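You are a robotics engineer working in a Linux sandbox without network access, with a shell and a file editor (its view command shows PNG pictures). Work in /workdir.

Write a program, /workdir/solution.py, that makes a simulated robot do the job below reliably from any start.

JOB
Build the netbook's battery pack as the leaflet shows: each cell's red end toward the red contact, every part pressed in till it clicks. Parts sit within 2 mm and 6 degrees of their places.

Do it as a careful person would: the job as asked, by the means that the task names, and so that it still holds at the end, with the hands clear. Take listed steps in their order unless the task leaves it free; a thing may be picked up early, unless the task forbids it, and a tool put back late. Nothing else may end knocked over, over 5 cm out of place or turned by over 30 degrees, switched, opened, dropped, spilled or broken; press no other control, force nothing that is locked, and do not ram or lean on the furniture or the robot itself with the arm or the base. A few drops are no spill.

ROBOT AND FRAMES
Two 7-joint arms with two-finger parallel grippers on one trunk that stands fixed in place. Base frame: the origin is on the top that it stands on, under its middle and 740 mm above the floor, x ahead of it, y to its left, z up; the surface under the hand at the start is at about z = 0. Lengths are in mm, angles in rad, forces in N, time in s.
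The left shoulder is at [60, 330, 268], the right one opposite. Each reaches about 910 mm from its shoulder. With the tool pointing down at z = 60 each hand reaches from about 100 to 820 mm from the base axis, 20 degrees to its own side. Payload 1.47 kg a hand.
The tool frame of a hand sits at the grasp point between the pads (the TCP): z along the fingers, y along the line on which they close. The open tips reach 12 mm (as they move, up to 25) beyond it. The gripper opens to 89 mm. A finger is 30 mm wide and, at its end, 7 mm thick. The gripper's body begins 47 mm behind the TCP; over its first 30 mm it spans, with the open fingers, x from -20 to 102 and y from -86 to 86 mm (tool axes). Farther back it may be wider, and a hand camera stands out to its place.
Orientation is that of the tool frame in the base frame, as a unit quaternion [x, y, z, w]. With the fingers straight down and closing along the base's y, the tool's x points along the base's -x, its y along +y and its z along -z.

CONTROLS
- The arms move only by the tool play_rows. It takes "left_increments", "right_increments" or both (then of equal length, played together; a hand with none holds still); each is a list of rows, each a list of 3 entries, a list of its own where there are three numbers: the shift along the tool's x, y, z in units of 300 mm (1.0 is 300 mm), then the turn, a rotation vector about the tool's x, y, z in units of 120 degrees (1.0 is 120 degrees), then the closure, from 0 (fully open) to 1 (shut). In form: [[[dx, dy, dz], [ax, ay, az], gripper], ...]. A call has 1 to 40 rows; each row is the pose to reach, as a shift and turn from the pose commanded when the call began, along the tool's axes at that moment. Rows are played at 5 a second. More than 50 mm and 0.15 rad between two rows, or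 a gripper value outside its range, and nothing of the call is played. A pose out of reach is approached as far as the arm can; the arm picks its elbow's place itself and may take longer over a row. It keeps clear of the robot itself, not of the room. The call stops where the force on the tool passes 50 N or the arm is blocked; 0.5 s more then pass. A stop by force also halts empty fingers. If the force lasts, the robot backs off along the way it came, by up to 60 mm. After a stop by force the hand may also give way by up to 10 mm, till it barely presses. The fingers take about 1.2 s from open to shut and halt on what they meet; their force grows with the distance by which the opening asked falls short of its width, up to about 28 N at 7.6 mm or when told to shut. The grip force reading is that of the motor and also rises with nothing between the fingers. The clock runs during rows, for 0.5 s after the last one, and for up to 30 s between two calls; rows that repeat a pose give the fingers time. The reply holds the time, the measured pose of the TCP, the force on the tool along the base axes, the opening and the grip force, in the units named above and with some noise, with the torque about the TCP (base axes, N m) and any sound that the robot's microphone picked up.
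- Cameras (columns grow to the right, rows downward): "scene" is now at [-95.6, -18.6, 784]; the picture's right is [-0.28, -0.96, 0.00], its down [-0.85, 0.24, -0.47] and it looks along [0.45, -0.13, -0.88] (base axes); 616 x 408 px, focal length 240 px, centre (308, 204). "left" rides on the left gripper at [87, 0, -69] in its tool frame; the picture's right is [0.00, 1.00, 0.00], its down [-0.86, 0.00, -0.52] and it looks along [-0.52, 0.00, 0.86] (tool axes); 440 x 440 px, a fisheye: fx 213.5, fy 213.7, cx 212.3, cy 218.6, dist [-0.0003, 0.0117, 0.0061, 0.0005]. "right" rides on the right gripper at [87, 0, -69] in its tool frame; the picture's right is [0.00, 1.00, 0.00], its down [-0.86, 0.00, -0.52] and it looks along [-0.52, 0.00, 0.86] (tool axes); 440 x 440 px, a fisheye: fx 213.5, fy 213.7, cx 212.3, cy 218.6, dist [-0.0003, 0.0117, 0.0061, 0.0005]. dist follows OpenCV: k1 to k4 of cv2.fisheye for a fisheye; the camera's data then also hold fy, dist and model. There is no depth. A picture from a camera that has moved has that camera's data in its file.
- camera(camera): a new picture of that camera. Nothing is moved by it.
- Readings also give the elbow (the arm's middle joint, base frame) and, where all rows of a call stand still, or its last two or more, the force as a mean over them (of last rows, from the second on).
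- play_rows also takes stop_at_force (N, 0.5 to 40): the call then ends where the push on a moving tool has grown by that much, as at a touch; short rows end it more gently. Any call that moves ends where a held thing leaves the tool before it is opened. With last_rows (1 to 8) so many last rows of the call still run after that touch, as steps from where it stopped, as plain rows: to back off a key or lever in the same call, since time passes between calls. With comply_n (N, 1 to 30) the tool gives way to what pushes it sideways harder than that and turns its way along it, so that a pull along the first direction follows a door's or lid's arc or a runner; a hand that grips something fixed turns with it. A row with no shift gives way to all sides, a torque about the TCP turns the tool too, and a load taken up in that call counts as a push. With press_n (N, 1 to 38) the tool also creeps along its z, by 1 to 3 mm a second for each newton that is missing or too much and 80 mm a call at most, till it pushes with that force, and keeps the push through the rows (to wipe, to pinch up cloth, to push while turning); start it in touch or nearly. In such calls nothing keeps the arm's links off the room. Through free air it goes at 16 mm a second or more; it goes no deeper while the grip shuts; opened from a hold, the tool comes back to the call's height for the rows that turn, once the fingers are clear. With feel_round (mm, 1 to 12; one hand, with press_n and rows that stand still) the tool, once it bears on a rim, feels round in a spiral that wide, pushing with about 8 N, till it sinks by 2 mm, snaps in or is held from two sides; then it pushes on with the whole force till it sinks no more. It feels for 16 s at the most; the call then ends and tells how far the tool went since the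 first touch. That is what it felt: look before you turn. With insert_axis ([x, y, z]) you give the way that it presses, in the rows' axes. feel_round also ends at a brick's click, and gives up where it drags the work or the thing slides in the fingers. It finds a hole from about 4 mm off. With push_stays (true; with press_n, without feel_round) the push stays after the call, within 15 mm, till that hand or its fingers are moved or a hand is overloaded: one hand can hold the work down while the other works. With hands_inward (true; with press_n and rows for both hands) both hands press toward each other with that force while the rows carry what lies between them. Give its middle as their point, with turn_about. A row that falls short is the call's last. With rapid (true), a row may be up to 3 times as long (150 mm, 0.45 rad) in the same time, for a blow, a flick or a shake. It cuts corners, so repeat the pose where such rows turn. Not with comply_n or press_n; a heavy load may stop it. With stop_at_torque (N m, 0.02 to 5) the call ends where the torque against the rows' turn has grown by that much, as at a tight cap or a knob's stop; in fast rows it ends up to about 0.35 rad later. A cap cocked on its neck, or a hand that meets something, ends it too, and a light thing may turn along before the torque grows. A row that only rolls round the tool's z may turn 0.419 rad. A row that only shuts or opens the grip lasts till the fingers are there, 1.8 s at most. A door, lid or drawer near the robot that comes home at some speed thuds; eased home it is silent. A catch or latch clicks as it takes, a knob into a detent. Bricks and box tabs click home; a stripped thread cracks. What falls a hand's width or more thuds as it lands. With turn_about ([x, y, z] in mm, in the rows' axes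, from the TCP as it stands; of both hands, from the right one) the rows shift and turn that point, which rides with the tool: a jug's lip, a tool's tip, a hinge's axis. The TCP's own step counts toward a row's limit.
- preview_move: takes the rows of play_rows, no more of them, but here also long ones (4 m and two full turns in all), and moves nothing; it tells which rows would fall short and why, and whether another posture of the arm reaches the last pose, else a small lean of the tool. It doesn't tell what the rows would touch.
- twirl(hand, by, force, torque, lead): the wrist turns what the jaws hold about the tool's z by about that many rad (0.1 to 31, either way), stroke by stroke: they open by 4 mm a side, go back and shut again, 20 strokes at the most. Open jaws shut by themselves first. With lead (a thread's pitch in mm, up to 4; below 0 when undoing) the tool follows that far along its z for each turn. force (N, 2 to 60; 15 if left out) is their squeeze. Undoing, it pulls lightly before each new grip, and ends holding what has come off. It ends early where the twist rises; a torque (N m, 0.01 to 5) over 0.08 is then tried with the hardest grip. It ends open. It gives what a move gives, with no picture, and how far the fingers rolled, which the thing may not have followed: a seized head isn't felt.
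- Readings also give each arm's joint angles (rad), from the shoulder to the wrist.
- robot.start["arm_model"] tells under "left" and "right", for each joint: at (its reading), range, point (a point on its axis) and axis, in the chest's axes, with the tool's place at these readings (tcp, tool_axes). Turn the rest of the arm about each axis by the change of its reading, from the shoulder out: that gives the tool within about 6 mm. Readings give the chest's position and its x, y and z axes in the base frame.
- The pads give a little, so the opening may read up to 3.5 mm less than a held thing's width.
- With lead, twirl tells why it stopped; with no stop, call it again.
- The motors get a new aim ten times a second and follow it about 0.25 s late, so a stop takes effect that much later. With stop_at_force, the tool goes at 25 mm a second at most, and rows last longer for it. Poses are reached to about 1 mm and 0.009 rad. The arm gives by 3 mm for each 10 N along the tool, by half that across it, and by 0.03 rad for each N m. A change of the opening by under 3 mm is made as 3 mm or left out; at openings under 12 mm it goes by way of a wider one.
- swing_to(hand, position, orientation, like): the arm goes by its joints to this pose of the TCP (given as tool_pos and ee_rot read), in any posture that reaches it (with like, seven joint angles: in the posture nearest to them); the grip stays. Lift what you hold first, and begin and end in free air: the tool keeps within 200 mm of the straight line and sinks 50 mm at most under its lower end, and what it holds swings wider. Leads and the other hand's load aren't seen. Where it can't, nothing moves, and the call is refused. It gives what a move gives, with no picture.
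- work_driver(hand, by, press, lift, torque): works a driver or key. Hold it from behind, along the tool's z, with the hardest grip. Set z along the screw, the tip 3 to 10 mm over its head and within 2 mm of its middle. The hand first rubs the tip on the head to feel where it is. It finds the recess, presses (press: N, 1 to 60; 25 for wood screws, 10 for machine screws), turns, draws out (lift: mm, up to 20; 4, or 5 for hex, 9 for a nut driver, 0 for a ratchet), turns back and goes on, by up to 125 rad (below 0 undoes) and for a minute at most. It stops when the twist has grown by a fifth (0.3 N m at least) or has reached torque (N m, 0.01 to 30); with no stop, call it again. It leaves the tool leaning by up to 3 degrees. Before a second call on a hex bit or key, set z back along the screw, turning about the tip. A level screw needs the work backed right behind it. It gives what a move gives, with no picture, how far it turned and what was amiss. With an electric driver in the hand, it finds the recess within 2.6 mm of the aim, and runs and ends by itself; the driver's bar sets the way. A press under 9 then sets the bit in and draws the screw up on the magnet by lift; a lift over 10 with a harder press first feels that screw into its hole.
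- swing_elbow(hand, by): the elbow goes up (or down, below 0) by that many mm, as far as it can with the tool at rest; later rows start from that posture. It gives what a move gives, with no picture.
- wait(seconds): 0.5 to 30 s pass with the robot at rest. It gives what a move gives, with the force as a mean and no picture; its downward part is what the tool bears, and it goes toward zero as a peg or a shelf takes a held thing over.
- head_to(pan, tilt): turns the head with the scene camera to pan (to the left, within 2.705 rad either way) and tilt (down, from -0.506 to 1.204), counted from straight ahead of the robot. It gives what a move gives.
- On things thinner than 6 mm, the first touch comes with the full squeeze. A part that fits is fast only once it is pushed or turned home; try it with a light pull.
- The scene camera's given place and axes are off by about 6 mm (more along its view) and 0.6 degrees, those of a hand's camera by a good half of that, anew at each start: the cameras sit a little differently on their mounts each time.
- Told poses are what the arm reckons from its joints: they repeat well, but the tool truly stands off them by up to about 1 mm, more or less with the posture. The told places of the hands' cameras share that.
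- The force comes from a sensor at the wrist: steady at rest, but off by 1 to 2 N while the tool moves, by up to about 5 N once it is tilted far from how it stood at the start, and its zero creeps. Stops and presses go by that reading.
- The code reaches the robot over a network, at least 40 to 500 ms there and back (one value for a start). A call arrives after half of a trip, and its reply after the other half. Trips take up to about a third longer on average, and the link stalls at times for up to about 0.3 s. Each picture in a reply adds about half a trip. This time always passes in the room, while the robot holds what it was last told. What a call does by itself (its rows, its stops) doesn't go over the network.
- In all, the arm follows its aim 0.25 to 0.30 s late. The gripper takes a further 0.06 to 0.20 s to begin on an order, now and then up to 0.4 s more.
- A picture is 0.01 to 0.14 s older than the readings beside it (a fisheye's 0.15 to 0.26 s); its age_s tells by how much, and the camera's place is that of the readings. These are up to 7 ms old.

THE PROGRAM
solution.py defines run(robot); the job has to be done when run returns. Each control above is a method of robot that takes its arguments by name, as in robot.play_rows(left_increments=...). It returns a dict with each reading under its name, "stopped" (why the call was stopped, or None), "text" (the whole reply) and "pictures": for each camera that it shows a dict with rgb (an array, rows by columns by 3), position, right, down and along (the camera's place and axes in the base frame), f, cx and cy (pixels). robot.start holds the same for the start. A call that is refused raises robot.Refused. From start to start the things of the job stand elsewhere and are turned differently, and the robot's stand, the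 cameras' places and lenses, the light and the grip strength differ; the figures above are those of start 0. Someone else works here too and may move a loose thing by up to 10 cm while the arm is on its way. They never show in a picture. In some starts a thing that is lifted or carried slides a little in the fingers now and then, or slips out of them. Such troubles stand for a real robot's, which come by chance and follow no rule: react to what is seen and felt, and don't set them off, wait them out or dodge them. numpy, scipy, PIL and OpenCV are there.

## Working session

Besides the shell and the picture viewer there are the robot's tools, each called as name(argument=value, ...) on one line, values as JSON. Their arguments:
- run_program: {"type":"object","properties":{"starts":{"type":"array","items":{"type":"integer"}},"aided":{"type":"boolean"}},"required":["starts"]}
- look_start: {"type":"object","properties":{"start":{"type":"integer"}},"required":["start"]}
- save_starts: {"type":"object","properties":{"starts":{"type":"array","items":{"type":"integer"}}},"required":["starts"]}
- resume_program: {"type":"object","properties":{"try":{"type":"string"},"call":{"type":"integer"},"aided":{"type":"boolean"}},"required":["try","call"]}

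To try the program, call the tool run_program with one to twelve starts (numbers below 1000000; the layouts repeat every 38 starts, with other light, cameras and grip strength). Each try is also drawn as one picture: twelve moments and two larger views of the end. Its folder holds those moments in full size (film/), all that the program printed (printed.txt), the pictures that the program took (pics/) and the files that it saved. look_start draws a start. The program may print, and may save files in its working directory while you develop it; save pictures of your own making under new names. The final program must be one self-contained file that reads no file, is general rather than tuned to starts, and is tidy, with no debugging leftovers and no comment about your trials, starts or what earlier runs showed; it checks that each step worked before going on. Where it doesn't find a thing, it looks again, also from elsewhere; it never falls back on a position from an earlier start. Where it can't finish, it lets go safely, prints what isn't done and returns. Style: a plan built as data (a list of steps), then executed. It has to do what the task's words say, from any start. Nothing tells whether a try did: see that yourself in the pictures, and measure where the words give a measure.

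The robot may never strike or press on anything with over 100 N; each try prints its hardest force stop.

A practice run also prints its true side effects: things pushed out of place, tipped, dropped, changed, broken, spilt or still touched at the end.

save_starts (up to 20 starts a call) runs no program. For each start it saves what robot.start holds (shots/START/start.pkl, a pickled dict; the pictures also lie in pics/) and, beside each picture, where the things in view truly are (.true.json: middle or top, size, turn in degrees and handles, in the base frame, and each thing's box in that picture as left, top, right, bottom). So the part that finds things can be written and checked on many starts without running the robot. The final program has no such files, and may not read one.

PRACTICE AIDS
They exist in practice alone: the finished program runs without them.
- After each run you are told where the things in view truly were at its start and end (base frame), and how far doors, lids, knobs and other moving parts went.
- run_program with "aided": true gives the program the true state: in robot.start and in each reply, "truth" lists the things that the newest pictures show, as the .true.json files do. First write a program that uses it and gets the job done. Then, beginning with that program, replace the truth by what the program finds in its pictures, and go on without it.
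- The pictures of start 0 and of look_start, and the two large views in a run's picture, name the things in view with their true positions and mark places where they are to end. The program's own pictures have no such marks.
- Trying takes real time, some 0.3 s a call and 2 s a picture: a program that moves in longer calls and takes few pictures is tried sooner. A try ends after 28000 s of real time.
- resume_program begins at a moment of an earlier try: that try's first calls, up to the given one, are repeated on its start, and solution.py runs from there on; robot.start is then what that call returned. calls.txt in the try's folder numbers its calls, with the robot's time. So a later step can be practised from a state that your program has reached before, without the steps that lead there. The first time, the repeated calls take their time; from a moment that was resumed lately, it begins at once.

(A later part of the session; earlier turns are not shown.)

```bash
cd /workdir && cat src/50_rig*
```

```text
# ------------------------------------------------------------------------ moving and looking

class Rig:
    """Both arms and their cameras, moved so that they keep clear of the bench and of each other."""

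    def __init__(self, robot):
        self.robot, self.bench, self.clicks = robot, Bench(), 0
        self.barred = []    # the swings that the robot has refused
        self.arms = [Arm(side, robot.start, self.call) for side in ('left', 'right')]

    def call(self, control, **arguments):
        try:
            reply = getattr(self.robot, control)(**arguments)
        except self.robot.Refused as refusal:
            raise Refusal(f'{control} was refused: {refusal}') from None
        self.clicks += sum('snap' in line for line in reply['text'].splitlines() if 'heard' in line)
        if 'left_tool_pos' in reply:
            for arm in self.arms:
                arm.read(reply)
        for arm in self.arms:
            if arm.load and (arm.width < 2 or f'{arm.side} hand): the held thing left' in (reply['stopped'] or '')):
                lost, arm.load = arm.load, None
                lost.pose = pose(place(arm.pose @ arm.held) * (1, 1, 0) + 20 * Z)
                self.bench.things.append(lost)
                raise Setback(f'the {lost.kind.name} slipped out of the {arm.side} hand')
        return reply

    def other(self, arm):
        return self.arms[arm is self.arms[0]]

    def room(self, arm, joints, hand, obstacles):
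        """How much room the arm has in these postures."""
        body = arm.body(joints, hand)
        return np.minimum(clearance(body[..., 1:, :, :], obstacles), clearance(body[..., 5:, :, :], body[..., :2, :, :]))

    def reachable(self, arm, targets, costs, hand, obstacles, margin):
        """Yields (cost, index, joints) for targets at which the arm has room, the cheap ones first."""
        order = np.argsort(costs, kind='stable')
        order = order[np.isfinite(costs[order])]
        for start in range(0, len(order), 200):
            some = order[start:start + 200]
            some = some[clearance(targets[some, None] @ hand, obstacles, margin) >= margin]
            if len(some):
                joints, awkward = arm.postures(targets[some], arm.joints)
                total = awkward + costs[some, None]
                for _ in range(40):
                    i, j = np.unravel_index(total.argmin(), total.shape)
                    if np.isinf(total[i, j]):
                        break
                    if self.room(arm, joints[i, j], hand, obstacles) >= margin:
                        yield total[i, j], some[i], joints[i, j]
                        total[i] = np.inf
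                    total[i, abs(joints[i] - joints[i, j]).max(-1) < 0.05] = np.inf

    def passable(self, arm, start, end, obstacles):
        """Whether one swing leads from a posture to another; it may leave and enter tight places."""
        span = abs(end - start).max()
        share = np.linspace(0, 1, 3 + int(span / 0.03))
        path = start + np.outer(share, end - start)
        line = place(arm.tcp(path))
        if (any(abs(np.r_[start, end] - swing).max() < 0.25 for swing in self.barred)
                or norm(line - line[0] - np.outer(share, line[-1] - line[0]), axis=1).max() > 170
                or line[:, 2].min() < line[[0, -1], 2].min() - 40):
            return False
        room = self.room(arm, path, arm.hand(), obstacles)
        needed = np.minimum(room[0] + 20 * span * share, room[-1] + 20 * span * (1 - share)) - 1.5
        return (room >= np.minimum(needed, 12)).all()

    def route(self, arm, goal, obstacles):
        """Postures that lead to the goal with the fewest swings, or None."""
        ends = np.array([arm.joints, goal])
        stops = [s for lift in ((0, 0, 70), (-40, 0, 150), (0, 0, 280))
                 for s in arm.solve(pose(lift) @ arm.tcp(ends), ends)]
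        stops += [*arm.solve(arm.tcp(ends) @ pose(-110 * Z), ends), *np.c_[ends[::-1, 0], ends[:, 1:]]]
        stops.append(arm.solve(arm.parking, np.array([0, 0.2, 0, 1.7, 0, 1.3, 0])))
        stops += [start + lift for start in (arm.joints, ends.mean(0), goal)
                  for lift in ((0, -0.3, 0, -0.1, 0, 0, 0), (0, -0.6, 0, -0.5, 0, 0, 0))] + arm.trail[:-7:-1]
        stops = [s for s in stops if not np.isnan(s).any() and self.room(arm, s, arm.hand(), obstacles) > 8]
        routes = [[arm.joints]]
        for route in routes:
            if self.passable(arm, route[-1], goal, obstacles):
                return route[1:] + [goal]
            ways = [self.passable(arm, route[-1], stop, obstacles) for stop in stops]
            routes += [route + [stop] for stop, way in zip(stops, ways) if way]
            stops = [stop for stop, way in zip(stops, ways) if not way]
        return None

    def travel(self, arm, joints, target, obstacles):
        """Swings to a posture, if there is a way that the robot accepts."""
        for _ in range(4):
            route = self.route(arm, joints, obstacles)
            if not route:
                break
            with suppress(Refusal):
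                for stop in route:
                    self.barred.append(np.r_[arm.joints, stop])
                    arm.swing(stop, target if stop is joints else arm.tcp(stop))
                    self.barred.pop()
                return True
        return False

    def obstacles(self, arm):
        return np.array([*self.bench.boxes(), *self.other(arm).boxes(), STRAYS])

    def go(self, arm, targets, costs, reserved=()):
        """Takes the arm to the best of the targets to which there is a way."""
        obstacles = np.array([*self.obstacles(arm), *reserved])
        options = itertools.islice(self.reachable(arm, targets, costs, arm.hand(), obstacles, 15), 15)
        return any(self.travel(arm, joints, targets[index], obstacles) for _, index, joints in options)

    def openings(self, arm, targets, costs, back, obstacles):
        """Yields (cost, index, joints) for postures `back` mm before targets that the arm can then slide to."""
        for cost, index, joints in self.reachable(arm, targets, costs, PALM, obstacles, 4):
            joints = arm.solve(targets[index] @ pose(-back * Z), joints)
            if not np.isnan(joints).any() and self.room(arm, joints, PALM, obstacles) > 4:
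                yield cost, index, joints

    def approach(self, arm, targets, costs, back):
        """Takes the arm to `back` mm before the best of the targets; gives that target's index."""
        obstacles = self.obstacles(arm)
        for _, index, joints in itertools.islice(self.openings(arm, targets, costs, back, obstacles[:-1]), 60):
            if (self.room(arm, joints, arm.hand(), obstacles[:-1]) > 2
                    and self.travel(arm, joints, targets[index] @ pose(-back * Z), obstacles)):
                return index
        raise Setback(f'the {arm.side} hand cannot get there')

    def park(self, arm):
        """Takes the arm out of the way, after the other one if that hems it in."""
        def parked(one, turns=np.arange(-90, 91, 45)):
            return norm(place(one.pose - one.parking)) < 5 or self.go(one, one.parking @ spin(Z, turns), abs(turns) / 200)

        if not (parked(arm) or parked(self.other(arm)) and parked(arm)):
            raise Setback(f'the {arm.side} arm cannot make way')

    def shoot(self, arm):
        self.call('wait', seconds=0.5)
        picture = self.call('camera', camera=arm.side)['pictures'][arm.side]
        cover = np.concatenate([arm.pose @ gripper(arm.width)[:-1], self.other(arm).body(
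            self.other(arm).joints, gripper(self.other(arm).width))])
        return Shot(picture, arm.pose, arm.mount, cover)

    def look(self, arm, points, liking, cover, distances, reserved=()):
        """Takes a picture of the points from where `liking` (a cost for each direction to the camera) is best."""
        leans = [(0, 0)] + list(itertools.product((28, 55), range(0, 360, 45)))
        turns = np.array([spin(Z, way) @ spin(Y, lean) @ spin(Z, yaw - way) @ frame(X, -Z)
                          for lean, way in leans for yaw in range(0, 360, 30)])
        rays = unit(np.array([(x, y, 1) for x in (-0.45, 0, 0.45) for y in (0, -0.3, -0.65)]))
        turn, ray, distance = (np.array(v) for v in zip(*itertools.product(turns, rays, distances)))
        back = -((turn @ arm.mount.pose)[:, :3, :3] @ ray[..., None])[..., 0]
        eyes = points.mean(0) + back * distance[:, None]
        targets = pose(eyes - place(turn @ arm.mount.pose)) @ turn
        turning = np.arccos(np.clip((np.einsum('nij,ij->n', turn[:, :3, :3], arm.pose[:3, :3]) - 1) / 2, -1, 1))
        costs = liking(back) + 2 * (1 + turn[:, 2, 2]) + 3 * (1 - ray[:, 2]) + distance / 60 + 0.3 * turning
        sight = unit((points - eyes[:, None]) @ (turn @ arm.mount.pose)[:, :3, :3])
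        costs += 12 * (crosses(points, eyes[:, None], cover) | (sight[..., 2] < 0.55) | (sight[..., 1] > 0.15)).mean(-1)
        if not self.go(arm, targets, costs, reserved):
            raise Setback(f'the {arm.side} hand finds no place to look from')
        return self.shoot(arm)

    def survey(self, arm):
        """Pictures of the arm's half of the bench, from above."""
        shots = []
        for x, y in ((70, 340), (-150, 340), (-150, 110), (70, 110)):
            patch = dots((x - 100, x, x + 100), arm.sign * y + np.array([-120, 0, 120]), [BOARD_TOP])
            with suppress(Setback):
                shots.append(self.look(arm, carry(self.bench.board, patch), lambda way: 20 * (1 - way[:, 2]),
                                       self.bench.furniture(), (240, 290)))
        return shots

    def circle(self, arm):
        """Pictures of the shell, with the hand turned about its own axis from one to the next."""
        if not self.go(arm, self.bench.shell @ frame(X, -Z, (0, 0, 130))[None], np.zeros(1)):
            raise Setback(f'the {arm.side} hand does not reach the shell')
        shots, start, joints = [], arm.pose, arm.joints
        for wrist in (-2.1, 0, 2.1):
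            turned = np.r_[joints[:6], wrist]
            if self.travel(arm, turned, start @ inv(arm.tcp(joints)) @ arm.tcp(turned), self.obstacles(arm)):
                shots.append(self.shoot(arm))
        return shots
```

```bash
cd /workdir && cat src/60_skills* src/70_plan*
```

```text
# ---------------------------------------------------------------------------- handling parts

UNSEEN = Kind('whatever lies about', (600, 1000, 80), 0, None, {})
HOVER = 28.     # how far above its seat a part is measured
FIRM = 40.      # the hardest push on a part, in N


class Builder(Rig):
    """What the robot can do with the parts."""

    def find_bench(self):
        """Finds the work board with the head's camera."""
        picture = self.robot.start['pictures']['scene']
        for pan in (0, 0.5, -0.5, None):
            board = find_board(picture)
            if board is not None:
                self.bench.board, self.bench.shell = board, board @ NEST_MIDDLE
                self.bench.leaflet = board @ pose((165, 0, 0)) @ np.diag([1, 1.4, 1, 1])     # it may stand to either side
                return
            if pan is not None:
                self.call('head_to', pan=pan, tilt=1.1)
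                picture = self.call('camera', camera='scene')['pictures']['scene']
        raise Setback('the work board is not to be seen')

    def take_stock(self, kinds):
        """Looks over the whole bench for the loose parts, which are of these kinds, and measures the fixtures."""
        bench, shots = self.bench, []
        seated, last = [thing for thing in bench.things if thing.seated], {kind: bench.loose(kind) for kind in kinds}
        bench.things = [*seated, Thing(UNSEEN, bench.board)]
        for arm in self.arms[::-1]:
            self.park(arm)
        for arm in self.arms:
            shots += self.survey(arm) + ([] if seated else self.circle(arm))
            self.park(arm)
        if not seated:
            board, sure = calibrate(shots, bench.board)
            if sure < 0.35:
                raise Setback('the shell is not to be seen in its nest')
            bench.board, bench.shell, bench.leaflet = board, board @ NEST_MIDDLE, find_leaflet(shots, board)
        bench.things = seated
        for kind in (LID, CELL, CONNECTOR, LINK, RED, BLACK, CIRCUIT):
            if kind in kinds:
                found = find(kind, shots, bench, bench.region(place(bench.board), 520), bench.things, kinds.count(kind),
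                             [thing.pose for thing in last[kind]])
                bench.things += [thing for _, thing in found]

    def locate(self, arm, thing):
        """Looks at a loose part from close by and from two sides, following it if it has been moved."""
        bench, kind = self.bench, thing.kind
        self.park(self.other(arm))
        for _ in range(3):
            shots, spot = [], place(thing.pose)

            def liking(way):
                return 12 * abs(way[:, 2] - 0.87) + sum(8 * ramp(way @ unit(place(s.camera) - spot), 0.6, 1) for s in shots)

            for _ in range(2):
                shots.append(self.look(arm, corners(thing.box), liking, bench.boxes([thing]),
                                       (190, 230) if kind is LID else (135, 160, 200)))
            found = find(kind, shots, bench, bench.region(spot, 120), [t for t in bench.things if t is not thing],
                         starts=[thing.pose])
            if not found:
                break
            at = found[0][1].pose
            thing.pose = at if kind.mark or at[:3, 2] @ thing.pose[:3, 2] > 0 else at @ spin(Y, 180)
            if norm(place(at) - spot) < 20:
                return shots
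        bench.things.remove(thing)
        raise Setback(f'the {kind.name} is no longer where it was')

    def find_top(self, arm, thing):
        """Looks squarely at a lying contact to tell its top from its foot: upside down it does not click."""
        bench, sags = self.bench, []
        for lean in (0, 0.2, -0.2):
            shot = self.look(arm, corners(thing.box), lambda way: abs(way @ thing.pose[:3, ::2] - (lean, 0)) @ (8, 30),
                             bench.boxes([thing]), (95, 110, 125, 150))
            guess = thing.kind.guess(thing.pose, (1, 0.1, 1, 0.1, 1, 0.1))
            adjust([guess], [shot], bench.clutter([thing]), (2, 1))
            sags.append(sag(guess.pose, shot))
            if abs(sum(sags)) > 0.16:
                break
        if sum(sags) < 0:
            thing.pose = thing.pose @ spin(Y, 180)

    def close_on(self, arm, thing, grip, at):
        """Slides the open fingers round the part, which is `at` that pose, and shuts them."""
        target = at @ grip.tool
        arm.settle(target @ pose(-(thing.kind.depth + 8) * Z))
        arm.slide(target, step=5, stop_at_force=4)
        short = place(inv(arm.pose) @ target)[2]
        if short < 2:
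            arm.grip(0)
            if abs(arm.width + 1 - grip.width) < 3:
                arm.load, arm.held = thing, inv(arm.pose) @ at
                arm.held[1, 3] = 0
                return
            arm.grip(grip.width + 2 * grip.gap)
        arm.withdraw(35)
        raise Setback(f'the fingers ' + ('missed' if short < 2 else 'met something beside') + f' the {thing.kind.name}')

    def handier(self, thing):
        """The arms in the order of the ease with which they get at a loose part."""
        ways = ways_to_pick(thing, self.bench)
        targets = thing.pose @ np.reshape([way.tool for way in ways], (-1, 4, 4))
        costs = np.array([2 * way.cost for way in ways])

        def effort(arm):
            obstacles = np.concatenate([self.bench.boxes(), self.other(arm).boxes()[:1]])
            return norm(place(thing.pose) - arm.shoulder) / 40 + next(self.openings(arm, targets, costs, 40, obstacles), [99])[0]

        return sorted(self.arms, key=effort)

    def sits(self, thing, step):
        """Whether a loose part is in the step's place, the right way round, and only has to be pressed."""
        ways = inv(self.bench.shell @ step.seat) @ thing.pose @ thing.kind.turns
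        return (thing.kind is step.kind and (abs(place(ways[0])) < (4, 3.5, 5)).all()
                and np.einsum('nii->n', ways[:, :3, :3]).max() > 2.93)

    def choose(self, steps):
        """The loose part to deal with next: one that is in the shell, or else the one that is easiest to get at."""
        bench, kind = self.bench, steps[0].kind

        def rank(thing):
            return (not self.sits(thing, steps[0]), any(self.sits(thing, step) for step in steps),
                    clearance(thing.box[None], bench.shell @ TRAY) > 1,
                    min([way.cost for way in ways_to_pick(thing, bench)], default=np.inf))

        if not bench.loose(kind):
            raise Setback(f'no {kind.name} is to be seen')
        return min(bench.loose(kind), key=rank)

    def pick(self, arm, thing, shots):
        """Picks up a loose part, which these pictures show."""
        bench, kind = self.bench, thing.kind
        if not kind.mark and abs(thing.pose[2, 1]) > 0.5:
            self.find_top(arm, thing)
        ways = ways_to_pick(thing, bench)
        if not ways:
            raise Setback(f'there is no room for the fingers at the {kind.name}')
        costs = np.array([way.cost for way in ways])
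        arm.grip(ways[costs.argmin()].width + 10)
        grip = ways[self.approach(arm, thing.pose @ [way.tool for way in ways], 2 * costs, 40)]
        if abs(arm.asked - grip.width - 2 * grip.gap) > 1:
            arm.grip(grip.width + 2 * grip.gap)
        last, guess = self.shoot(arm), kind.guess(thing.pose, (0.7,) * 6)
        cover = bench.clutter([thing])
        adjust([guess], [*shots, last], cover, (2, 1, 1), [shot.wobble for shot in shots])
        if support(guess, [last], cover) < min(0.2, support(guess, shots, cover) - 0.4):
            raise Setback(f'the {kind.name} has been moved')
        self.close_on(arm, thing, grip, guess.pose)
        bench.things.remove(thing)
        arm.slide(pose(45 * Z) @ arm.pose, step=8)

    def gauge(self, arm, shots, play, bodies=()):
        """Measures how the part sits in the hand; the fingers fix it to within `play` between them."""
        kind, cover = arm.load.kind, self.bench.clutter()
        closing = abs(arm.held[1, :3]) > 0.7
        for free in (4, 0.8):       # unless it has clearly slid, it is very nearly where it was taken
            slack = np.r_[np.where(closing, play, free), np.where(closing, 8, 1)] * (1, 1, 1, 0.1 if kind is CELL else 1, 1, 1)
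            guess = kind.guess(arm.pose @ arm.held, slack)
            adjust([guess], shots, cover, (8, 5, 3))
            adjust([guess, *bodies], shots, cover, (2, 1.5, 1, 1), [shot.wobble for shot in shots])
            if norm(place(guess.pose - guess.prior)) > 3.5:
                break
        if support(guess, shots, cover) > 0.2:
            arm.held = inv(arm.pose) @ guess.pose
        part = arm.pose @ arm.held
        turned, sure = orient(kind, part, shots, ())
        if turned is not part and sure > 0.2:
            arm.held = inv(arm.pose) @ turned
            raise Setback(f'the {kind.name} has to be turned round')

    def present(self, giver):
        """Holds the part out in such a way that the other hand can take it."""
        taker, bench, ours = self.other(giver), self.bench, inv(giver.held)
        theirs = min(takeovers(giver.load.kind, giver.grasp()), key=lambda grip: grip.cost).tool
        level = frame(-Z, -giver.sign * Y) @ inv(frame((ours + theirs)[:3, 2] + 0.3 * Y * ours[1, 2] + 0.01 * Y,
                                                       (ours - theirs)[:3, 2]))
        places = carry(bench.board, dots((-90, -10, 60), (-190, 0, 190), (80, 130, 190)))
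        parts = np.array([pose(at) @ spin(Z, yaw) @ level for at in places for yaw in range(-90, 91, 30)])
        takings = parts[:, None] @ [theirs, theirs @ spin(Z, 180)]
        costs = (place(parts)[:, 2] / 100 + (abs(place(inv(bench.shell) @ parts))[:, :2] < (60, 150)).all(1)
                 + taker.postures(takings.reshape(-1, 4, 4), taker.joints)[1].reshape(len(parts), -1).min(1))
        obstacles = self.obstacles(giver)
        for _, index, joints in self.reachable(giver, parts @ ours, costs, giver.hand(), obstacles, 20):
            around = np.array([*bench.boxes(), *giver.body(joints, giver.hand()), STRAYS])
            ways = self.openings(taker, takings[index], np.zeros(2), 30, around)
            if (any(self.room(taker, way, PALM, around) > 15 and self.route(taker, way, around) for _, _, way in ways)
                    and self.travel(giver, joints, parts[index] @ ours, obstacles)):
                return
        raise Setback('the hands find no place to meet')

    def hand_over(self, giver):
        """Lets the other hand take the part by its upper edge."""
        taker, thing = self.other(giver), giver.load
        self.park(taker)
        self.present(giver)
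        ways = takeovers(thing.kind, giver.grasp())
        taker.grip(35)
        self.approach(taker, giver.pose @ giver.held @ [way.tool for way in ways], np.array([2 * way.cost for way in ways]), 30)
        shots = [self.shoot(giver), self.shoot(taker)]
        shots[1].wobble.slack = (1.2, 1.2, 1.2, 0.2, 0.2, 0.2)      # the arms agree less well in such postures
        self.gauge(giver, shots, 0.3)
        part = giver.pose @ giver.held
        grip = min(takeovers(thing.kind, giver.grasp()), key=lambda way: way.cost + 9 * norm(offset(taker.pose, part @ way.tool)[3:]))
        taker.grip(grip.width + 2 * grip.gap)
        self.close_on(taker, thing, grip, part)
        giver.release(5)
        giver.withdraw(40)

    def lay_down(self, arm):
        """Puts the part down on a free spot of the work board, and lets go of it."""
        bench, kind, ours = self.bench, arm.load.kind, inv(arm.held)
        self.park(self.other(arm))
        ways = spin(X, [0, 90, 180, 270]) if kind.thin else kind.turns
        rest = ways[(ways @ ours)[:, 2, 2].argmin()]
        height = BOARD_TOP + (9 if kind is CELL else abs(rest[2, :3]) @ kind.size / 2)
        parts = np.array([bench.board @ pose(spot) @ spin(Z, yaw) @ rest for yaw in range(0, 360, 45)
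                          for spot in dots(range(-110, 111, 20), range(-340, 341, 20), [height])])
        room = clearance((parts @ kind.box)[:, None], bench.clutter(), 45)
        room = np.minimum(room, 4 * clearance(parts[:, None] @ ours @ gripper(arm.width + 10), bench.boxes()[2:]))
        reach = norm(place(parts)[:, :2] - arm.shoulder[:2], axis=1)
        costs = np.where(room > 5, (45 - room) / 3 + abs(reach - 380) / 15, np.inf)
        part = parts[self.approach(arm, parts @ ours, costs, 45)]
        arm.slide(pose(-2 * Z) @ part @ ours, step=5, stop_at_force=3)
        thing = arm.release(4)
        thing.pose = part
        bench.things.append(thing)
        arm.withdraw(45)

    def can_seat(self, arm, step):
        """Whether the part is held from above and by its faces, and the fingers let it go deep enough."""
        targets, lifts = self.placings(arm, self.bench.shell @ step.seat)
        return targets[0, 2, 2] < -0.94 and abs(targets[0, :3, 1] @ (self.bench.shell @ step.seat)[:3, 1]) > 0.9 and lifts.min() <= step.drop

    def can_pass(self, arm):
        with suppress(Setback):
            return arm.load.kind.thin and takeovers(arm.load.kind, arm.grasp())

    def back_off(self):
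        """Lifts the hands that are down among the parts."""
        for arm in self.arms:
            if arm.pose[2, 3] < 75:
                arm.slide(pose(30 * Z) @ arm.pose, step=8, stop_at_force=8)

    def placings(self, arm, seat):
        """The tool's poses that put the held part into its seat, and how far above each the fingers are stopped."""
        targets = seat @ arm.load.kind.turns @ inv(arm.held)
        targets = targets[targets[:, 2, 2] < targets[:, 2, 2].min() + 0.01]
        lifts = np.arange(0, HOVER, 0.5)
        fingers = pose(np.outer(lifts, Z))[:, None, None] @ targets[:, None] @ gripper(arm.load.kind.size[1] + 3)[:4]
        return targets, lifts[(clearance(fingers, self.bench.clutter(), 1) > 0.2).argmax(0)]

    def insert(self, arm, step):
        """Lowers the part into its place in the shell, while the other hand's camera watches, and lets go of it."""
        bench, watcher, kind = self.bench, self.other(arm), step.kind
        self.park(watcher)
        seat = bench.shell @ step.seat
        targets, lifts = self.placings(arm, seat)
        self.approach(arm, targets, lifts, HOVER)
        lower = arm.boxes()[5:]
        points = corners(arm.pose @ arm.held @ kind.box)
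        side = seat[:3, 1] * (1, 1, 0)
        view = self.look(watcher, points, lambda way: 12 * abs(way[:, 2] - 0.62) + 12 * (0.8 - (
            way @ side if kind is CIRCUIT else abs(way @ side))), np.concatenate([bench.boxes(), arm.boxes()[:-1]]),
                         (200, 240) if kind is LID else (135, 160, 200), pose(-HOVER * Z) @ lower)
        for _ in range(3):
            shell = Guess(bench.shell, (0.3, 0.3, 0.01, 0.01, 0.01, 0.1), {'grey': tops([*TRAY, *inv(NEST_MIDDLE) @ NEST])})
            self.gauge(arm, [self.shoot(arm), view], 0.7, [shell])
            seat = shell.pose @ step.seat
            targets, lifts = self.placings(arm, seat)
            best = (inv(arm.pose) @ targets)[:, 0, 0].argmax()
            target, lift = targets[best], lifts[best]
            deep = target[2, 3] + max(lift, 1) + 2
            arm.settle(pose((HOVER - 6) * Z) @ target)
            arm.settle(pose(step.entry * Z) @ target)
            arm.slide(pose((lift - 0.5) * Z) @ target, step=3, stop_at_force=7)
            if arm.pose[2, 3] > deep:
                arm.slide(arm.pose, press_n=5, feel_round=3.5)
            if arm.pose[2, 3] < deep:
                thing = arm.release(3)
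                thing.pose = seat
                bench.things.append(thing)
                return thing
            arm.slide(pose((HOVER + place(target - arm.pose)[2]) * Z) @ arm.pose, step=8)
            view = self.shoot(watcher)
        raise Setback(f'the {kind.name} does not go into its place')

    def push(self, arm, target):
        """Pushes down on the target, harder and harder till there is a click; gives how far beyond it the tool got."""
        arm.settle(pose(7 * Z) @ target)
        free, strain = arm.force, np.zeros(3)
        arm.slide(pose(-1.5 * Z) @ target, step=3, stop_at_force=3)
        for _ in range(30):
            left, load = place(target - arm.pose), arm.force - free
            if self.clicks or left[2] > 3 or load[2] > (FIRM if left[2] > -3.5 else FIRM / 3):
                break
            further = np.r_[left[:2] + load[:2] / 6, -1.5]
            strain += further
            arm.slide(pose(place(arm.pose - target) + further) @ target)
        arm.slide(pose(35 * Z - strain) @ arm.pose, step=12)
        return left[2]

    def press(self, arm, thing, step, again=False):
        """Presses a part home with the shut finger tips. One that is pressed `again` may have clicked before."""
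        kind, seat = thing.kind, thing.pose
        targets = frame(np.outer((1, -1), seat[:3, 0]), -Z, carry(seat, np.array([*step.push, kind.size[2] / 2])) + tip(0) * Z)
        if again:
            self.approach(arm, targets, np.zeros(2), 30)
        target = targets[(inv(arm.pose) @ targets)[:, 0, 0].argmax()]
        arm.slide(pose((place(target - arm.pose)[2] + 12) * Z) @ arm.pose, step=5)
        if self.clicks:
            arm.withdraw(25)
        else:
            arm.grip(0)
            home = self.push(arm, target) > -1.5
            if not (self.clicks or home and again and kind.mark):
                if home and not kind.mark:
                    thing.pose = seat @ spin(Y, 180)      # a contact that is home without a click is upside down
                raise Setback(f'the {kind.name} did not click')
        thing.seated = True
# ---------------------------------------------------------------------------------- the plan

@dataclass(eq=False)
class Step:
    """One part to be fitted."""
    name: str
    kind: Kind
    seat: np.ndarray        # its pose in the shell's frame
    entry: float = 12.      # how far above the seat it still touches nothing
    drop: float = 7.        # how far above the seat it may be let go
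    push: tuple = (0, 0)    # where on its top it is pressed


PLAN = [
    Step('protection board', CIRCUIT, frame(-Y, Z, (-22.4, 25.5, 23.5))),
    Step('blade connector', CONNECTOR, frame(-Y, Z, (-22.4, -73, 23.5))),
    Step('black contact', BLACK, frame(X, Z, (5.75, 107.25, 23.5)), entry=22, drop=8, push=(0, -5.5)),
    Step('red contact', RED, frame(X, Z, (5.75, -107.25, 23.5)), entry=22, drop=8, push=(0, 5.5)),
    *(Step(f'{side} link', LINK, frame(X, Z, (5.75, y, 23.5))) for side, y in (('left', 35.75), ('right', -35.75))),
    *(Step(f'{side} {row} cell', CELL, frame(-Y, Z, (x, y, 23)), entry=22, drop=16)
      for row, x in (('back', 15.95), ('front', -4.45)) for side, y in (('left', 70.7), ('middle', -0.8), ('right', -72.3))),
    Step('lid', LID, frame(-Y, Z, (0, 0, 30)), entry=15),
]


def advance(builder, steps, failures):
    """Does what comes next for the first of the steps; tells whether its part is then pressed in."""
    step, bench = steps[0], builder.bench
    arm = next((arm for arm in builder.arms if arm.load), None)
    builder.clicks = 0
    if not arm:
        if failures % 3 == 2 or not bench.loose(step.kind):
            builder.take_stock([s.kind for s in steps])
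        thing = builder.choose(steps)
        arm = builder.handier(thing)[failures // 3 % 2]
        shots = builder.locate(arm, thing)
        if builder.sits(thing, step):
            thing.pose = bench.shell @ step.seat
            builder.press(arm, thing, step, again=True)
            return True
        if not any(builder.sits(thing, later) for later in steps):
            builder.pick(arm, thing, shots)
    elif failures < 3 and builder.can_seat(arm, step):
        builder.press(arm, builder.insert(arm, step), step)
        return True
    elif failures < 3 and builder.can_pass(arm):
        builder.hand_over(arm)
    else:
        builder.lay_down(arm)
    return False


def carry_out(builder, steps):
    """Does the first of the steps, trying again after setbacks; tells whether it is done."""
    failures = 0
    for _ in range(20):
        try:
            if advance(builder, steps, failures):
                return True
            failures = 0
        except Setback as setback:
            print(f'{steps[0].name}: {setback}')
            failures += 1
            with suppress(Setback):
                builder.back_off()
    return False


def run(robot):
    builder, steps = Builder(robot), list(PLAN)
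    builder.find_bench()
    while steps and carry_out(builder, steps):
        print(f'{steps.pop(0).name}: pressed in')
    for arm in builder.arms:
        with suppress(Setback):
            if arm.load:
                builder.lay_down(arm)
        with suppress(Setback):
            builder.park(arm)
    if steps:
        print('not done:', ', '.join(step.name for step in steps))
```

```bash
cd /workdir; echo ------; cat devrun.py; echo -----; cat off.py tp.py o2.py lg.py tr.py ed.py mos.py
```

```text
------
"dev harness: logs to log.txt, saves overlays and state for resuming"
import sys,os,time,traceback,pickle,glob; sys.path.insert(0,'/workdir')
import pack
from pack import *
from vd import overlay
NAMES={LID:'battery lid',CELL:'lithium cell',CONNECTOR:'blade connector',LINK:'link contact',RED:'red contact',BLACK:'black contact',CIRCUIT:'protection board'}
KINDS={k.name:k for k in NAMES}
class G: n=0; t=0; truth={}; b=None; ov=0; f=None; step=''; chaos=None; drops=0; most=0
def L(*a):
    if G.f is None: G.f=open('log.txt','a')
    print(f'#{G.n} {G.t:.0f}s',*a,file=G.f,flush=True)
def r(v,d=1): return np.round(np.asarray(v,float),d).tolist()
class Rec:
    def __init__(s,robot): s._r=robot; s.start=robot.start; s.Refused=robot.Refused
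    def __getattr__(s,n):
        f=getattr(s._r,n)
        def g(**k):
            try: rep=f(**k)
            except s.Refused as e: L('REFUSED',n,e,r(k.get('position',0)),r(k.get('like',0),2)); raise
            G.n+=1; G.t=rep.get('time_s',G.t)
            if n=='camera' and rep.get('truth'): G.truth=rep['truth']
            ex=[l for l in rep['text'].split('\n') if 'heard' in l]
            if n=='play_rows':
                h='left' if 'left_increments' in k else 'right'; rows=k[h+'_increments']
                L(f"   rows {h[0]} n{len(rows)} d{r(np.array(rows[-1][0])*300)} a{r(np.array(rows[-1][1])*120)} feel {k.get('stop_at_force') or k.get('feel_round') and 'ROUND'} -> {r(rep[h+'_tool_pos'])} F{r(rep[h+'_ft_force'])} w{rep[h+'_width']}",(rep['stopped'] or '')[:60],*ex)
            elif n=='swing_to':
                h=k['hand']; L(f"   swing {h[0]} {r(k['position'],0)} q{r(k['like'])} dq{abs(np.array(rep[h+'_joint angles'])-k['like']).max():.2f} w{rep[h+'_width']}",rep['stopped'] or '',*ex)
            elif ex or rep['stopped']: L('  ',n,rep['stopped'],*ex)
            if n=='swing_to' and G.chaos and G.b and not rep['stopped']:
                arm=G.b.arms[k['hand']=='right']
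                if arm.load and G.drops<G.most and G.rng.random()<G.chaos.get(arm.load.kind.name,G.chaos['*']) and rep[arm.side+'_tool_pos'][2]<200:
                    G.drops+=1; d=G.rng.normal(size=3)*(6,10,0); arm.read(rep); d=(d@arm.pose[:3,:3]/300).tolist(); L('CHAOS drop',arm.load.kind.name)
                    play=s.__getattr__('play_rows'); key=arm.side+'_increments'
                    play(**{key:[[d,[0,0,0],1.]]}); play(**{key:[[[0,0,0],[0,0,0],max(0,1-(arm.width+14)/89)]]*3}); rep=play(**{key:[[[0,0,0],[0,0,0],1.]]})
            return rep
        return g
def true_of(kind,at):
    T=G.truth; T=T['things'] if isinstance(T,dict) and 'things' in T else T
    c=[t for t in T if t['name']==NAMES[kind]]
    if not c: return ''
    t=min(c,key=lambda t:norm(np.array(t['centre'])-place(at)))
    return f"err{r(place(at)-t['centre'])} true yaw{t['yaw']} tilt{t['tilt']}"
def desc(T): return f"{r(place(T))} x{r(T[:3,0],2)} z{r(T[:3,2],2)}"
_adjust=pack.adjust
def adjust(bodies,shots,cover,reaches=(5,3,1.5,1,1),lenses=()):
    _adjust(bodies,shots,cover,reaches,lenses)
    who=sys._getframe(1).f_code.co_name
    if who not in('find','calibrate','find_leaflet') and reaches[-1]<=1:
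        b=bodies[0]; kind=[k for k in NAMES if k.shape is b.shape]
        L(f"  {who} sup",[r(support(b,[s],cover),2) for s in shots],'moved',r(offset(np.eye(4),inv(b.prior)@b.pose)*[1,1,1,57,57,57]),true_of(kind[0],b.pose) if kind else '',
          *[f"body{r(offset(x.prior,x.pose)*[1,1,1,57,57,57])}" for x in bodies[1:]],*[f"lens{r(offset(np.eye(4),x.pose)*[1,1,1,57,57,57])}" for x in lenses])
        show(who,shots,bodies,cover)
def show(who,shots,bodies,cover):
    b=bodies[0]; size=max(norm(p,axis=1).max() for ps in b.shape.values() for p in ps); ims=[]
    for s in shots:
        d=norm(place(s.camera-b.pose)); ims.append(overlay(s,bodies,cover,centre=place(b.pose),r=float(min(215*(size+25)/d,220)),size=400))
    cv2.imwrite(f'ov{G.n:04d}_{who}.jpg',np.hstack(ims)[...,::-1])
pack.adjust=adjust
_orient=pack.orient
def orient(kind,at,shots,cover):
    o=_orient(kind,at,shots,cover)
    if kind.mark and sys._getframe(1).f_code.co_name!='find': L('  orient','kept' if o[0] is at else 'FLIPPED',r(o[1],2))
    return o
pack.orient=orient
_find=pack.find
def find(kind,shots,bench,region,known,count=1,starts=()):
    t0=time.process_time(); f=_find(kind,shots,bench,region,known,count,starts)
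    for sc,t in f: L(f'  find {kind.name} {sc:.2f}',desc(t.pose),true_of(kind,t.pose),f'{time.process_time()-t0:.0f}s')
    if len(shots)<4 and f: show('find',shots,[Guess(f[0][1].pose,(),kind.shape,kind.blind)],bench.clutter([t for t in bench.things if t not in known]))
    if not f: L('  find',kind.name,'none')
    return f
pack.find=find
_sag=pack.sag
def sag(at,shot):
    v=_sag(at,shot); L(f'  sag {v:.2f} bottom dir {np.degrees(np.arctan2(*(-np.sign(v)*at[1::-1,2]))):.0f} eye',r(carry(inv(at),place(shot.camera)),0)); return v
pack.sag=sag
def wrap(name):
    f=getattr(Builder,name)
    def g(self,*a,**k):
        extra=''
        if name=='close_on': extra=f'w{a[2].width} gap{a[2].gap} cost{a[2].cost:.1f} tool {desc(a[2].tool)}'
        L(name,*[x.side for x in a if isinstance(x,Arm)],extra); t0=time.process_time()
        try: return f(self,*a,**k)
        except Setback as e: L('SETBACK',name,e); raise
    setattr(Builder,name,g)
for n,f in list(vars(Builder).items()):
    if callable(f) and n not in('placings','gauge','handier','can_seat','can_pass','sits','choose') and not n.startswith('_'): wrap(n)
_carry=pack.advance
def advance(builder,steps,failures):
    G.b=builder; L('=====',steps[0].name,f'cpu {time.process_time():.0f}')
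    st=dict(n=G.n,step=len(PLAN)-len(steps),board=builder.bench.board,shell=builder.bench.shell,leaflet=builder.bench.leaflet,things=[(t.kind.name,t.pose,t.seated) for t in builder.bench.things],
            mounts=[(a.mount.pose,a.mount.prior) for a in builder.arms],start=G.start,arms=[(a.pose,a.joints,a.width) for a in builder.arms],hold=[(a.load and a.load.kind.name,a.held,None,a.asked) for a in builder.arms])
    pickle.dump(st,open(f'state{G.n}.pkl','wb'))
    return _carry(builder,steps,failures)
pack.advance=advance
def main(robot,resume=None,upto=None,chaos=None,most=6):
    G.chaos,G.most,G.rng=chaos,most,np.random.default_rng(int(robot.start['pictures']['scene']['rgb'].sum()))
    rec=Rec(robot); G.start=robot.start
    if upto: del PLAN[upto:]
    if resume:
        st=pickle.load(open(resume,'rb')); G.n=st['n']; G.start=rec.start=st['start']; now=robot.start; del PLAN[:st['step']]
        def find_bench(self):
            B=self.bench; B.board,B.shell,B.leaflet=st['board'],st['shell'],st['leaflet']; B.things=[Thing(KINDS[n],p,s) for n,p,s in st['things']]
            for a,(m,p),(l,h,g,k) in zip(self.arms,st['mounts'],st['hold']):
                a.mount.pose,a.mount.prior=m,p; a.read(now); a.load=l and Thing(KINDS[l],np.eye(4)); a.held,a.grasped,a.asked=h,g,k
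        Builder.find_bench=find_bench
    G.start={k:v for k,v in G.start.items()}
    try: pack.run(rec)
    except Exception: traceback.print_exc(); L(traceback.format_exc())
    L('end',f'cpu {time.process_time():.0f}')
-----
"offline: builder on a kinematic robot from a saved state"
import pickle,numpy as np,time
from pack import *
from fake import Fake
np.set_printoptions(suppress=True,linewidth=200,precision=2)
KINDS={k.name:k for k in (LID,CELL,CONNECTOR,LINK,RED,BLACK,CIRCUIT)}
def load(f,arms=None):
    st=pickle.load(open(f,'rb')); fk=Fake(0); fk.start=st['start']; fk.A={n:Arm(n,fk.start,None) for n in('left','right')}
    b=Builder(fk); B=b.bench; B.board,B.shell,B.leaflet=st['board'],st['shell'],st['leaflet']; B.things=[Thing(KINDS[n],p,s) for n,p,s in st['things']]
    for a,(m,p),(l,h,g,k),(T,j,w) in zip(b.arms,st['mounts'],st['hold'],arms or st['arms']):
        a.mount.pose,a.mount.prior=m,p; a.load=l and Thing(KINDS[l],np.eye(4)); a.held,a.grasped,a.asked=h,g,k
        for x in (a,fk.A[a.side]): x.joints=np.array(j); x.pose=a.tcp(x.joints) if T is None else T; x.width=w
    return b
"poses of all things from truth (approximate)"
from off import *
from summ import truth
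K={'battery lid':LID,'lithium cell':CELL,'blade connector':CONNECTOR,'link contact':LINK,'red contact':RED,'black contact':BLACK,'protection board':CIRCUIT}
def builder(s):
    fk=Fake(s); b=Builder(fk); B=b.bench; TT=truth(s); c=[t for t in TT if t['name'].startswith('green')][0]['centre']
    B.board=pose((c[0],c[1],0)); B.shell=B.board@NEST_MIDDLE
    l=[t for t in TT if 'leaflet' in t['name']][0]; B.leaflet=pose((*l['centre'][:2],0))@spin(Z,l['yaw']+90)@pose((-92.5,0,0))
    for t in TT:
        if t['name'] not in K: continue
        k=K[t['name']]; c=np.array(t['centre'],float); yaw=t['yaw']+(90 if k in(LINK,RED,BLACK) else 0)
        T=pose(c)@spin(Z,yaw)@(spin(X,t['tilt']) if k.thin else np.eye(4)); g=B.ground(c)
        flat=abs(c[2]-g-min(k.size)/2)<1.1 and (t['tilt']==90 or not k.thin)
        if flat: T[2,3]=g+min(k.size)/2
        th=Thing(k,T); th.odd=not flat; B.things.append(th)
    return b
from tp import *
import sys
for s in map(int,sys.argv[1:]):
    b=builder(s); line=''
    for a in b.arms[::-1]: b.park(a)
    home=[(a.pose,a.joints) for a in b.arms]
    for t in list(b.bench.things):
        tag=f" {t.kind.name[:4]}{place(t.pose)[:2].round().astype(int).tolist()}{'*' if t.odd else ''}"
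        W=ways_to_pick(t,b.bench)
        if not W: line+=tag+':NOWAY'; continue
        res=[]
        for a in b.handier(t):
            for x,(p,j) in zip(b.arms,home):
                for y in (x,b.robot.A[x.side]): y.pose,y.joints=p,j
            try:
                st='look'; b.look(a,corners(t.box),lambda way:12*abs(way[:,2]-.87),b.bench.boxes([t]),(135,160,200))
                a.grip(W[0].width+10)
                st='appr'; i=b.approach(a,t.pose@[w.tool for w in W],2*np.array([w.cost for w in W]),40); j=a.joints
                st='park'; b.park(a); res.append(f'{a.side[0]}ok'+('FAR' if a.sign*t.pose[1,3]<-60 else '')+(f'c{W[i].cost:.0f}' if W[i].cost>6 else '')+(f'{j[2:6].round(1)}' if j[5]<0 else '')); break
            except Setback as e: res.append(a.side[0]+'-'+st)
        if len(res)>1 or len(res[0])>3: line+=tag+':'+','.join(res)
    if line: print(s,line,flush=True)
"run folder helpers: picmap (log call number -> picture name), widths, laststate"
from s1 import *
import re,os
def picmap(run):
    ps=sorted((os.path.basename(f)[:-4] for f in glob.glob(run+'/pics/*.png') if not os.path.basename(f).startswith('000')),key=lambda x:int(x.split('_')[0]))
    cs=[int(l.split()[0]) for l in open(run+'/calls.txt') if l.rstrip().endswith('camera')]
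    return dict(zip(cs,ps))
def widths(run):
    w={'l':88.9,'r':88.9}; out={0:dict(w)}
    for l in open(run+'/log.txt'):
        m=re.match(r'#(\d+) \d+s +(rows|swing) ([lr]) .* w([\d.]+)',l)
        if m: w[m[3]]=float(m[4]); out[int(m[1])]=dict(w)
    return lambda n,side: out[max([k for k in out if k<=n])][side[0]]
def states(run): return sorted(glob.glob(run+'/state*.pkl'),key=lambda f:int(re.findall(r'state(\d+)',f)[0]))
def state(run,n=None): return pickle.load(open(states(run)[2] if n is None else [f for f in states(run) if int(re.findall(r'state(\d+)',f)[0])<=n][-1],'rb'))
"test helper: a Builder on the live robot from a saved state"
import sys; sys.path.insert(0,'/workdir')
import devrun,pickle
from devrun import *
def live(robot,f):
    rec=Rec(robot); st=pickle.load(open(f,'rb')); now=robot.start; rec.start=st['start']; b=Builder(rec); G.n=st['n']
    B=b.bench; B.board,B.shell,B.leaflet=st['board'],st['shell'],st['leaflet']; B.things=[Thing(KINDS[n],p,s) for n,p,s in st['things']]
    for a,(m,p),(l,h,g,k) in zip(b.arms,st['mounts'],st['hold']):
        a.mount.pose,a.mount.prior=m,p; a.read(now); a.load=l and Thing(KINDS[l],np.eye(4)); a.held,a.asked=h,k
    return b
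def rows(arm,target,n,**k):
    by=offset(arm.pose,target); st=[inv(arm.pose)@moved(arm.pose,by*(i+1)/n) for i in range(n)]
    R=[[(place(s)/300).tolist(),(turn_of(s)/radians(120)).tolist(),float(np.clip(1-arm.asked/OPEN,0,1))] for s in st]
    return arm.call('play_rows',**{arm.side+'_increments':R},**k)
def sub(f,a,b):
    f=[x for x in __import__('glob').glob('src/*.py')+__import__('glob').glob('*.py') if x.startswith(('src/'+f,f))][0]
    s=open(f).read(); assert s.count(a)>=1,(f,a); open(f,'w').write(s.replace(a,b,1))
import cv2,glob,sys,numpy as np
fs=[f for p in sys.argv[2:] for f in sorted(glob.glob(p))]; tiles=[]
for f in fs:
    im=cv2.imread(f)
    for i in range(0,im.shape[1],im.shape[0]):
        t=cv2.resize(im[:,i:i+im.shape[0]],(400,400)); cv2.putText(t,'/'.join(f.split('/')[-2:])[:-4].replace('start',''),(3,14),0,.45,(255,255,255),1); tiles.append(t)
n=int(sys.argv[1]); tiles+=[np.zeros_like(tiles[0])]*(-len(tiles)%n)
cv2.imwrite('/tmp/a.png',np.vstack([np.hstack(tiles[i:i+n]) for i in range(0,len(tiles),n)]))
```

```bash
cd /workdir && ls; ls runs | tail -30; cat solution.py
```

```text
__pycache__
build.sh
c1.py
c10.py
c11.py
c12.py
c13.py
c2.py
c3.py
c4.py
c5.py
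c6.py
c7.py
c8.py
c9.py
cal0.pkl
cal1.pkl
calib0.py
calib1.py
data.py
dev.py
devrun.py
e1.py
e2.py
e3.py
ed.py
f1.py
f2.py
f3.py
f4.py
fake.py
fit0.py
g1.py
g2.py
g3.py
g4.py
lg.py
lib0.py
mos.py
o1.py
o2.py
o3.py
o4.py
o5.py
o6.py
off.py
pack.py
pack_v1.py
pics
runs
s1.py
s10.py
s11.py
s12.py
s2.py
s3.py
s4.py
s5.py
s6.py
s7.py
s8.py
s9.py
shots
show0.py
solution.py
src
start0
summ.py
t1.py
t2.py
t3.py
tp.py
tr.py
vd.py
vis0.py
022_start42
022_start43
022_start44
022_start46
022_start49
022_start51
022_start57
022_start73
023_start2
023_start3
023_start4
023_start40
024_start40
025_start40
026_start106
026_start111
026_start76
026_start77
026_start78
026_start80
026_start83
026_start86
026_start88
026_start89
026_start94
026_start97
027_start94
028_start76
029_start76
030_start76
import sys; sys.path.insert(0,'/workdir')
from tr import *
def run(robot):
    b=live(robot,'/workdir/runs/026_start76/state58.pkl'); Lf,R=b.arms; B=b.bench
    for a in b.arms: a.limits[5,0]=0.15
    b.park(Lf); R.grip(20)
    for out in (5,8,9.5,11,12.5,14):
        T=B.board@frame(np.outer((1,-1),Y),-Z,(-150-10-out,-20,tip(20)+16)); T=T[b.approach(R,T,np.zeros(2),10)] if out==5 else T[(inv(R.pose)@T)[:,0,0].argmax()]
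        R.settle(T); R.slide(pose(-18*Z)@T,step=2,stop_at_force=2.5)
        q=carry(inv(B.board),place(R.pose)); print(out,'edge is',r(-150-q[0]-R.width/2),'beyond the pad; tip z',r(q[2]-tip(R.width)),r(R.force))
        R.slide(T)
```

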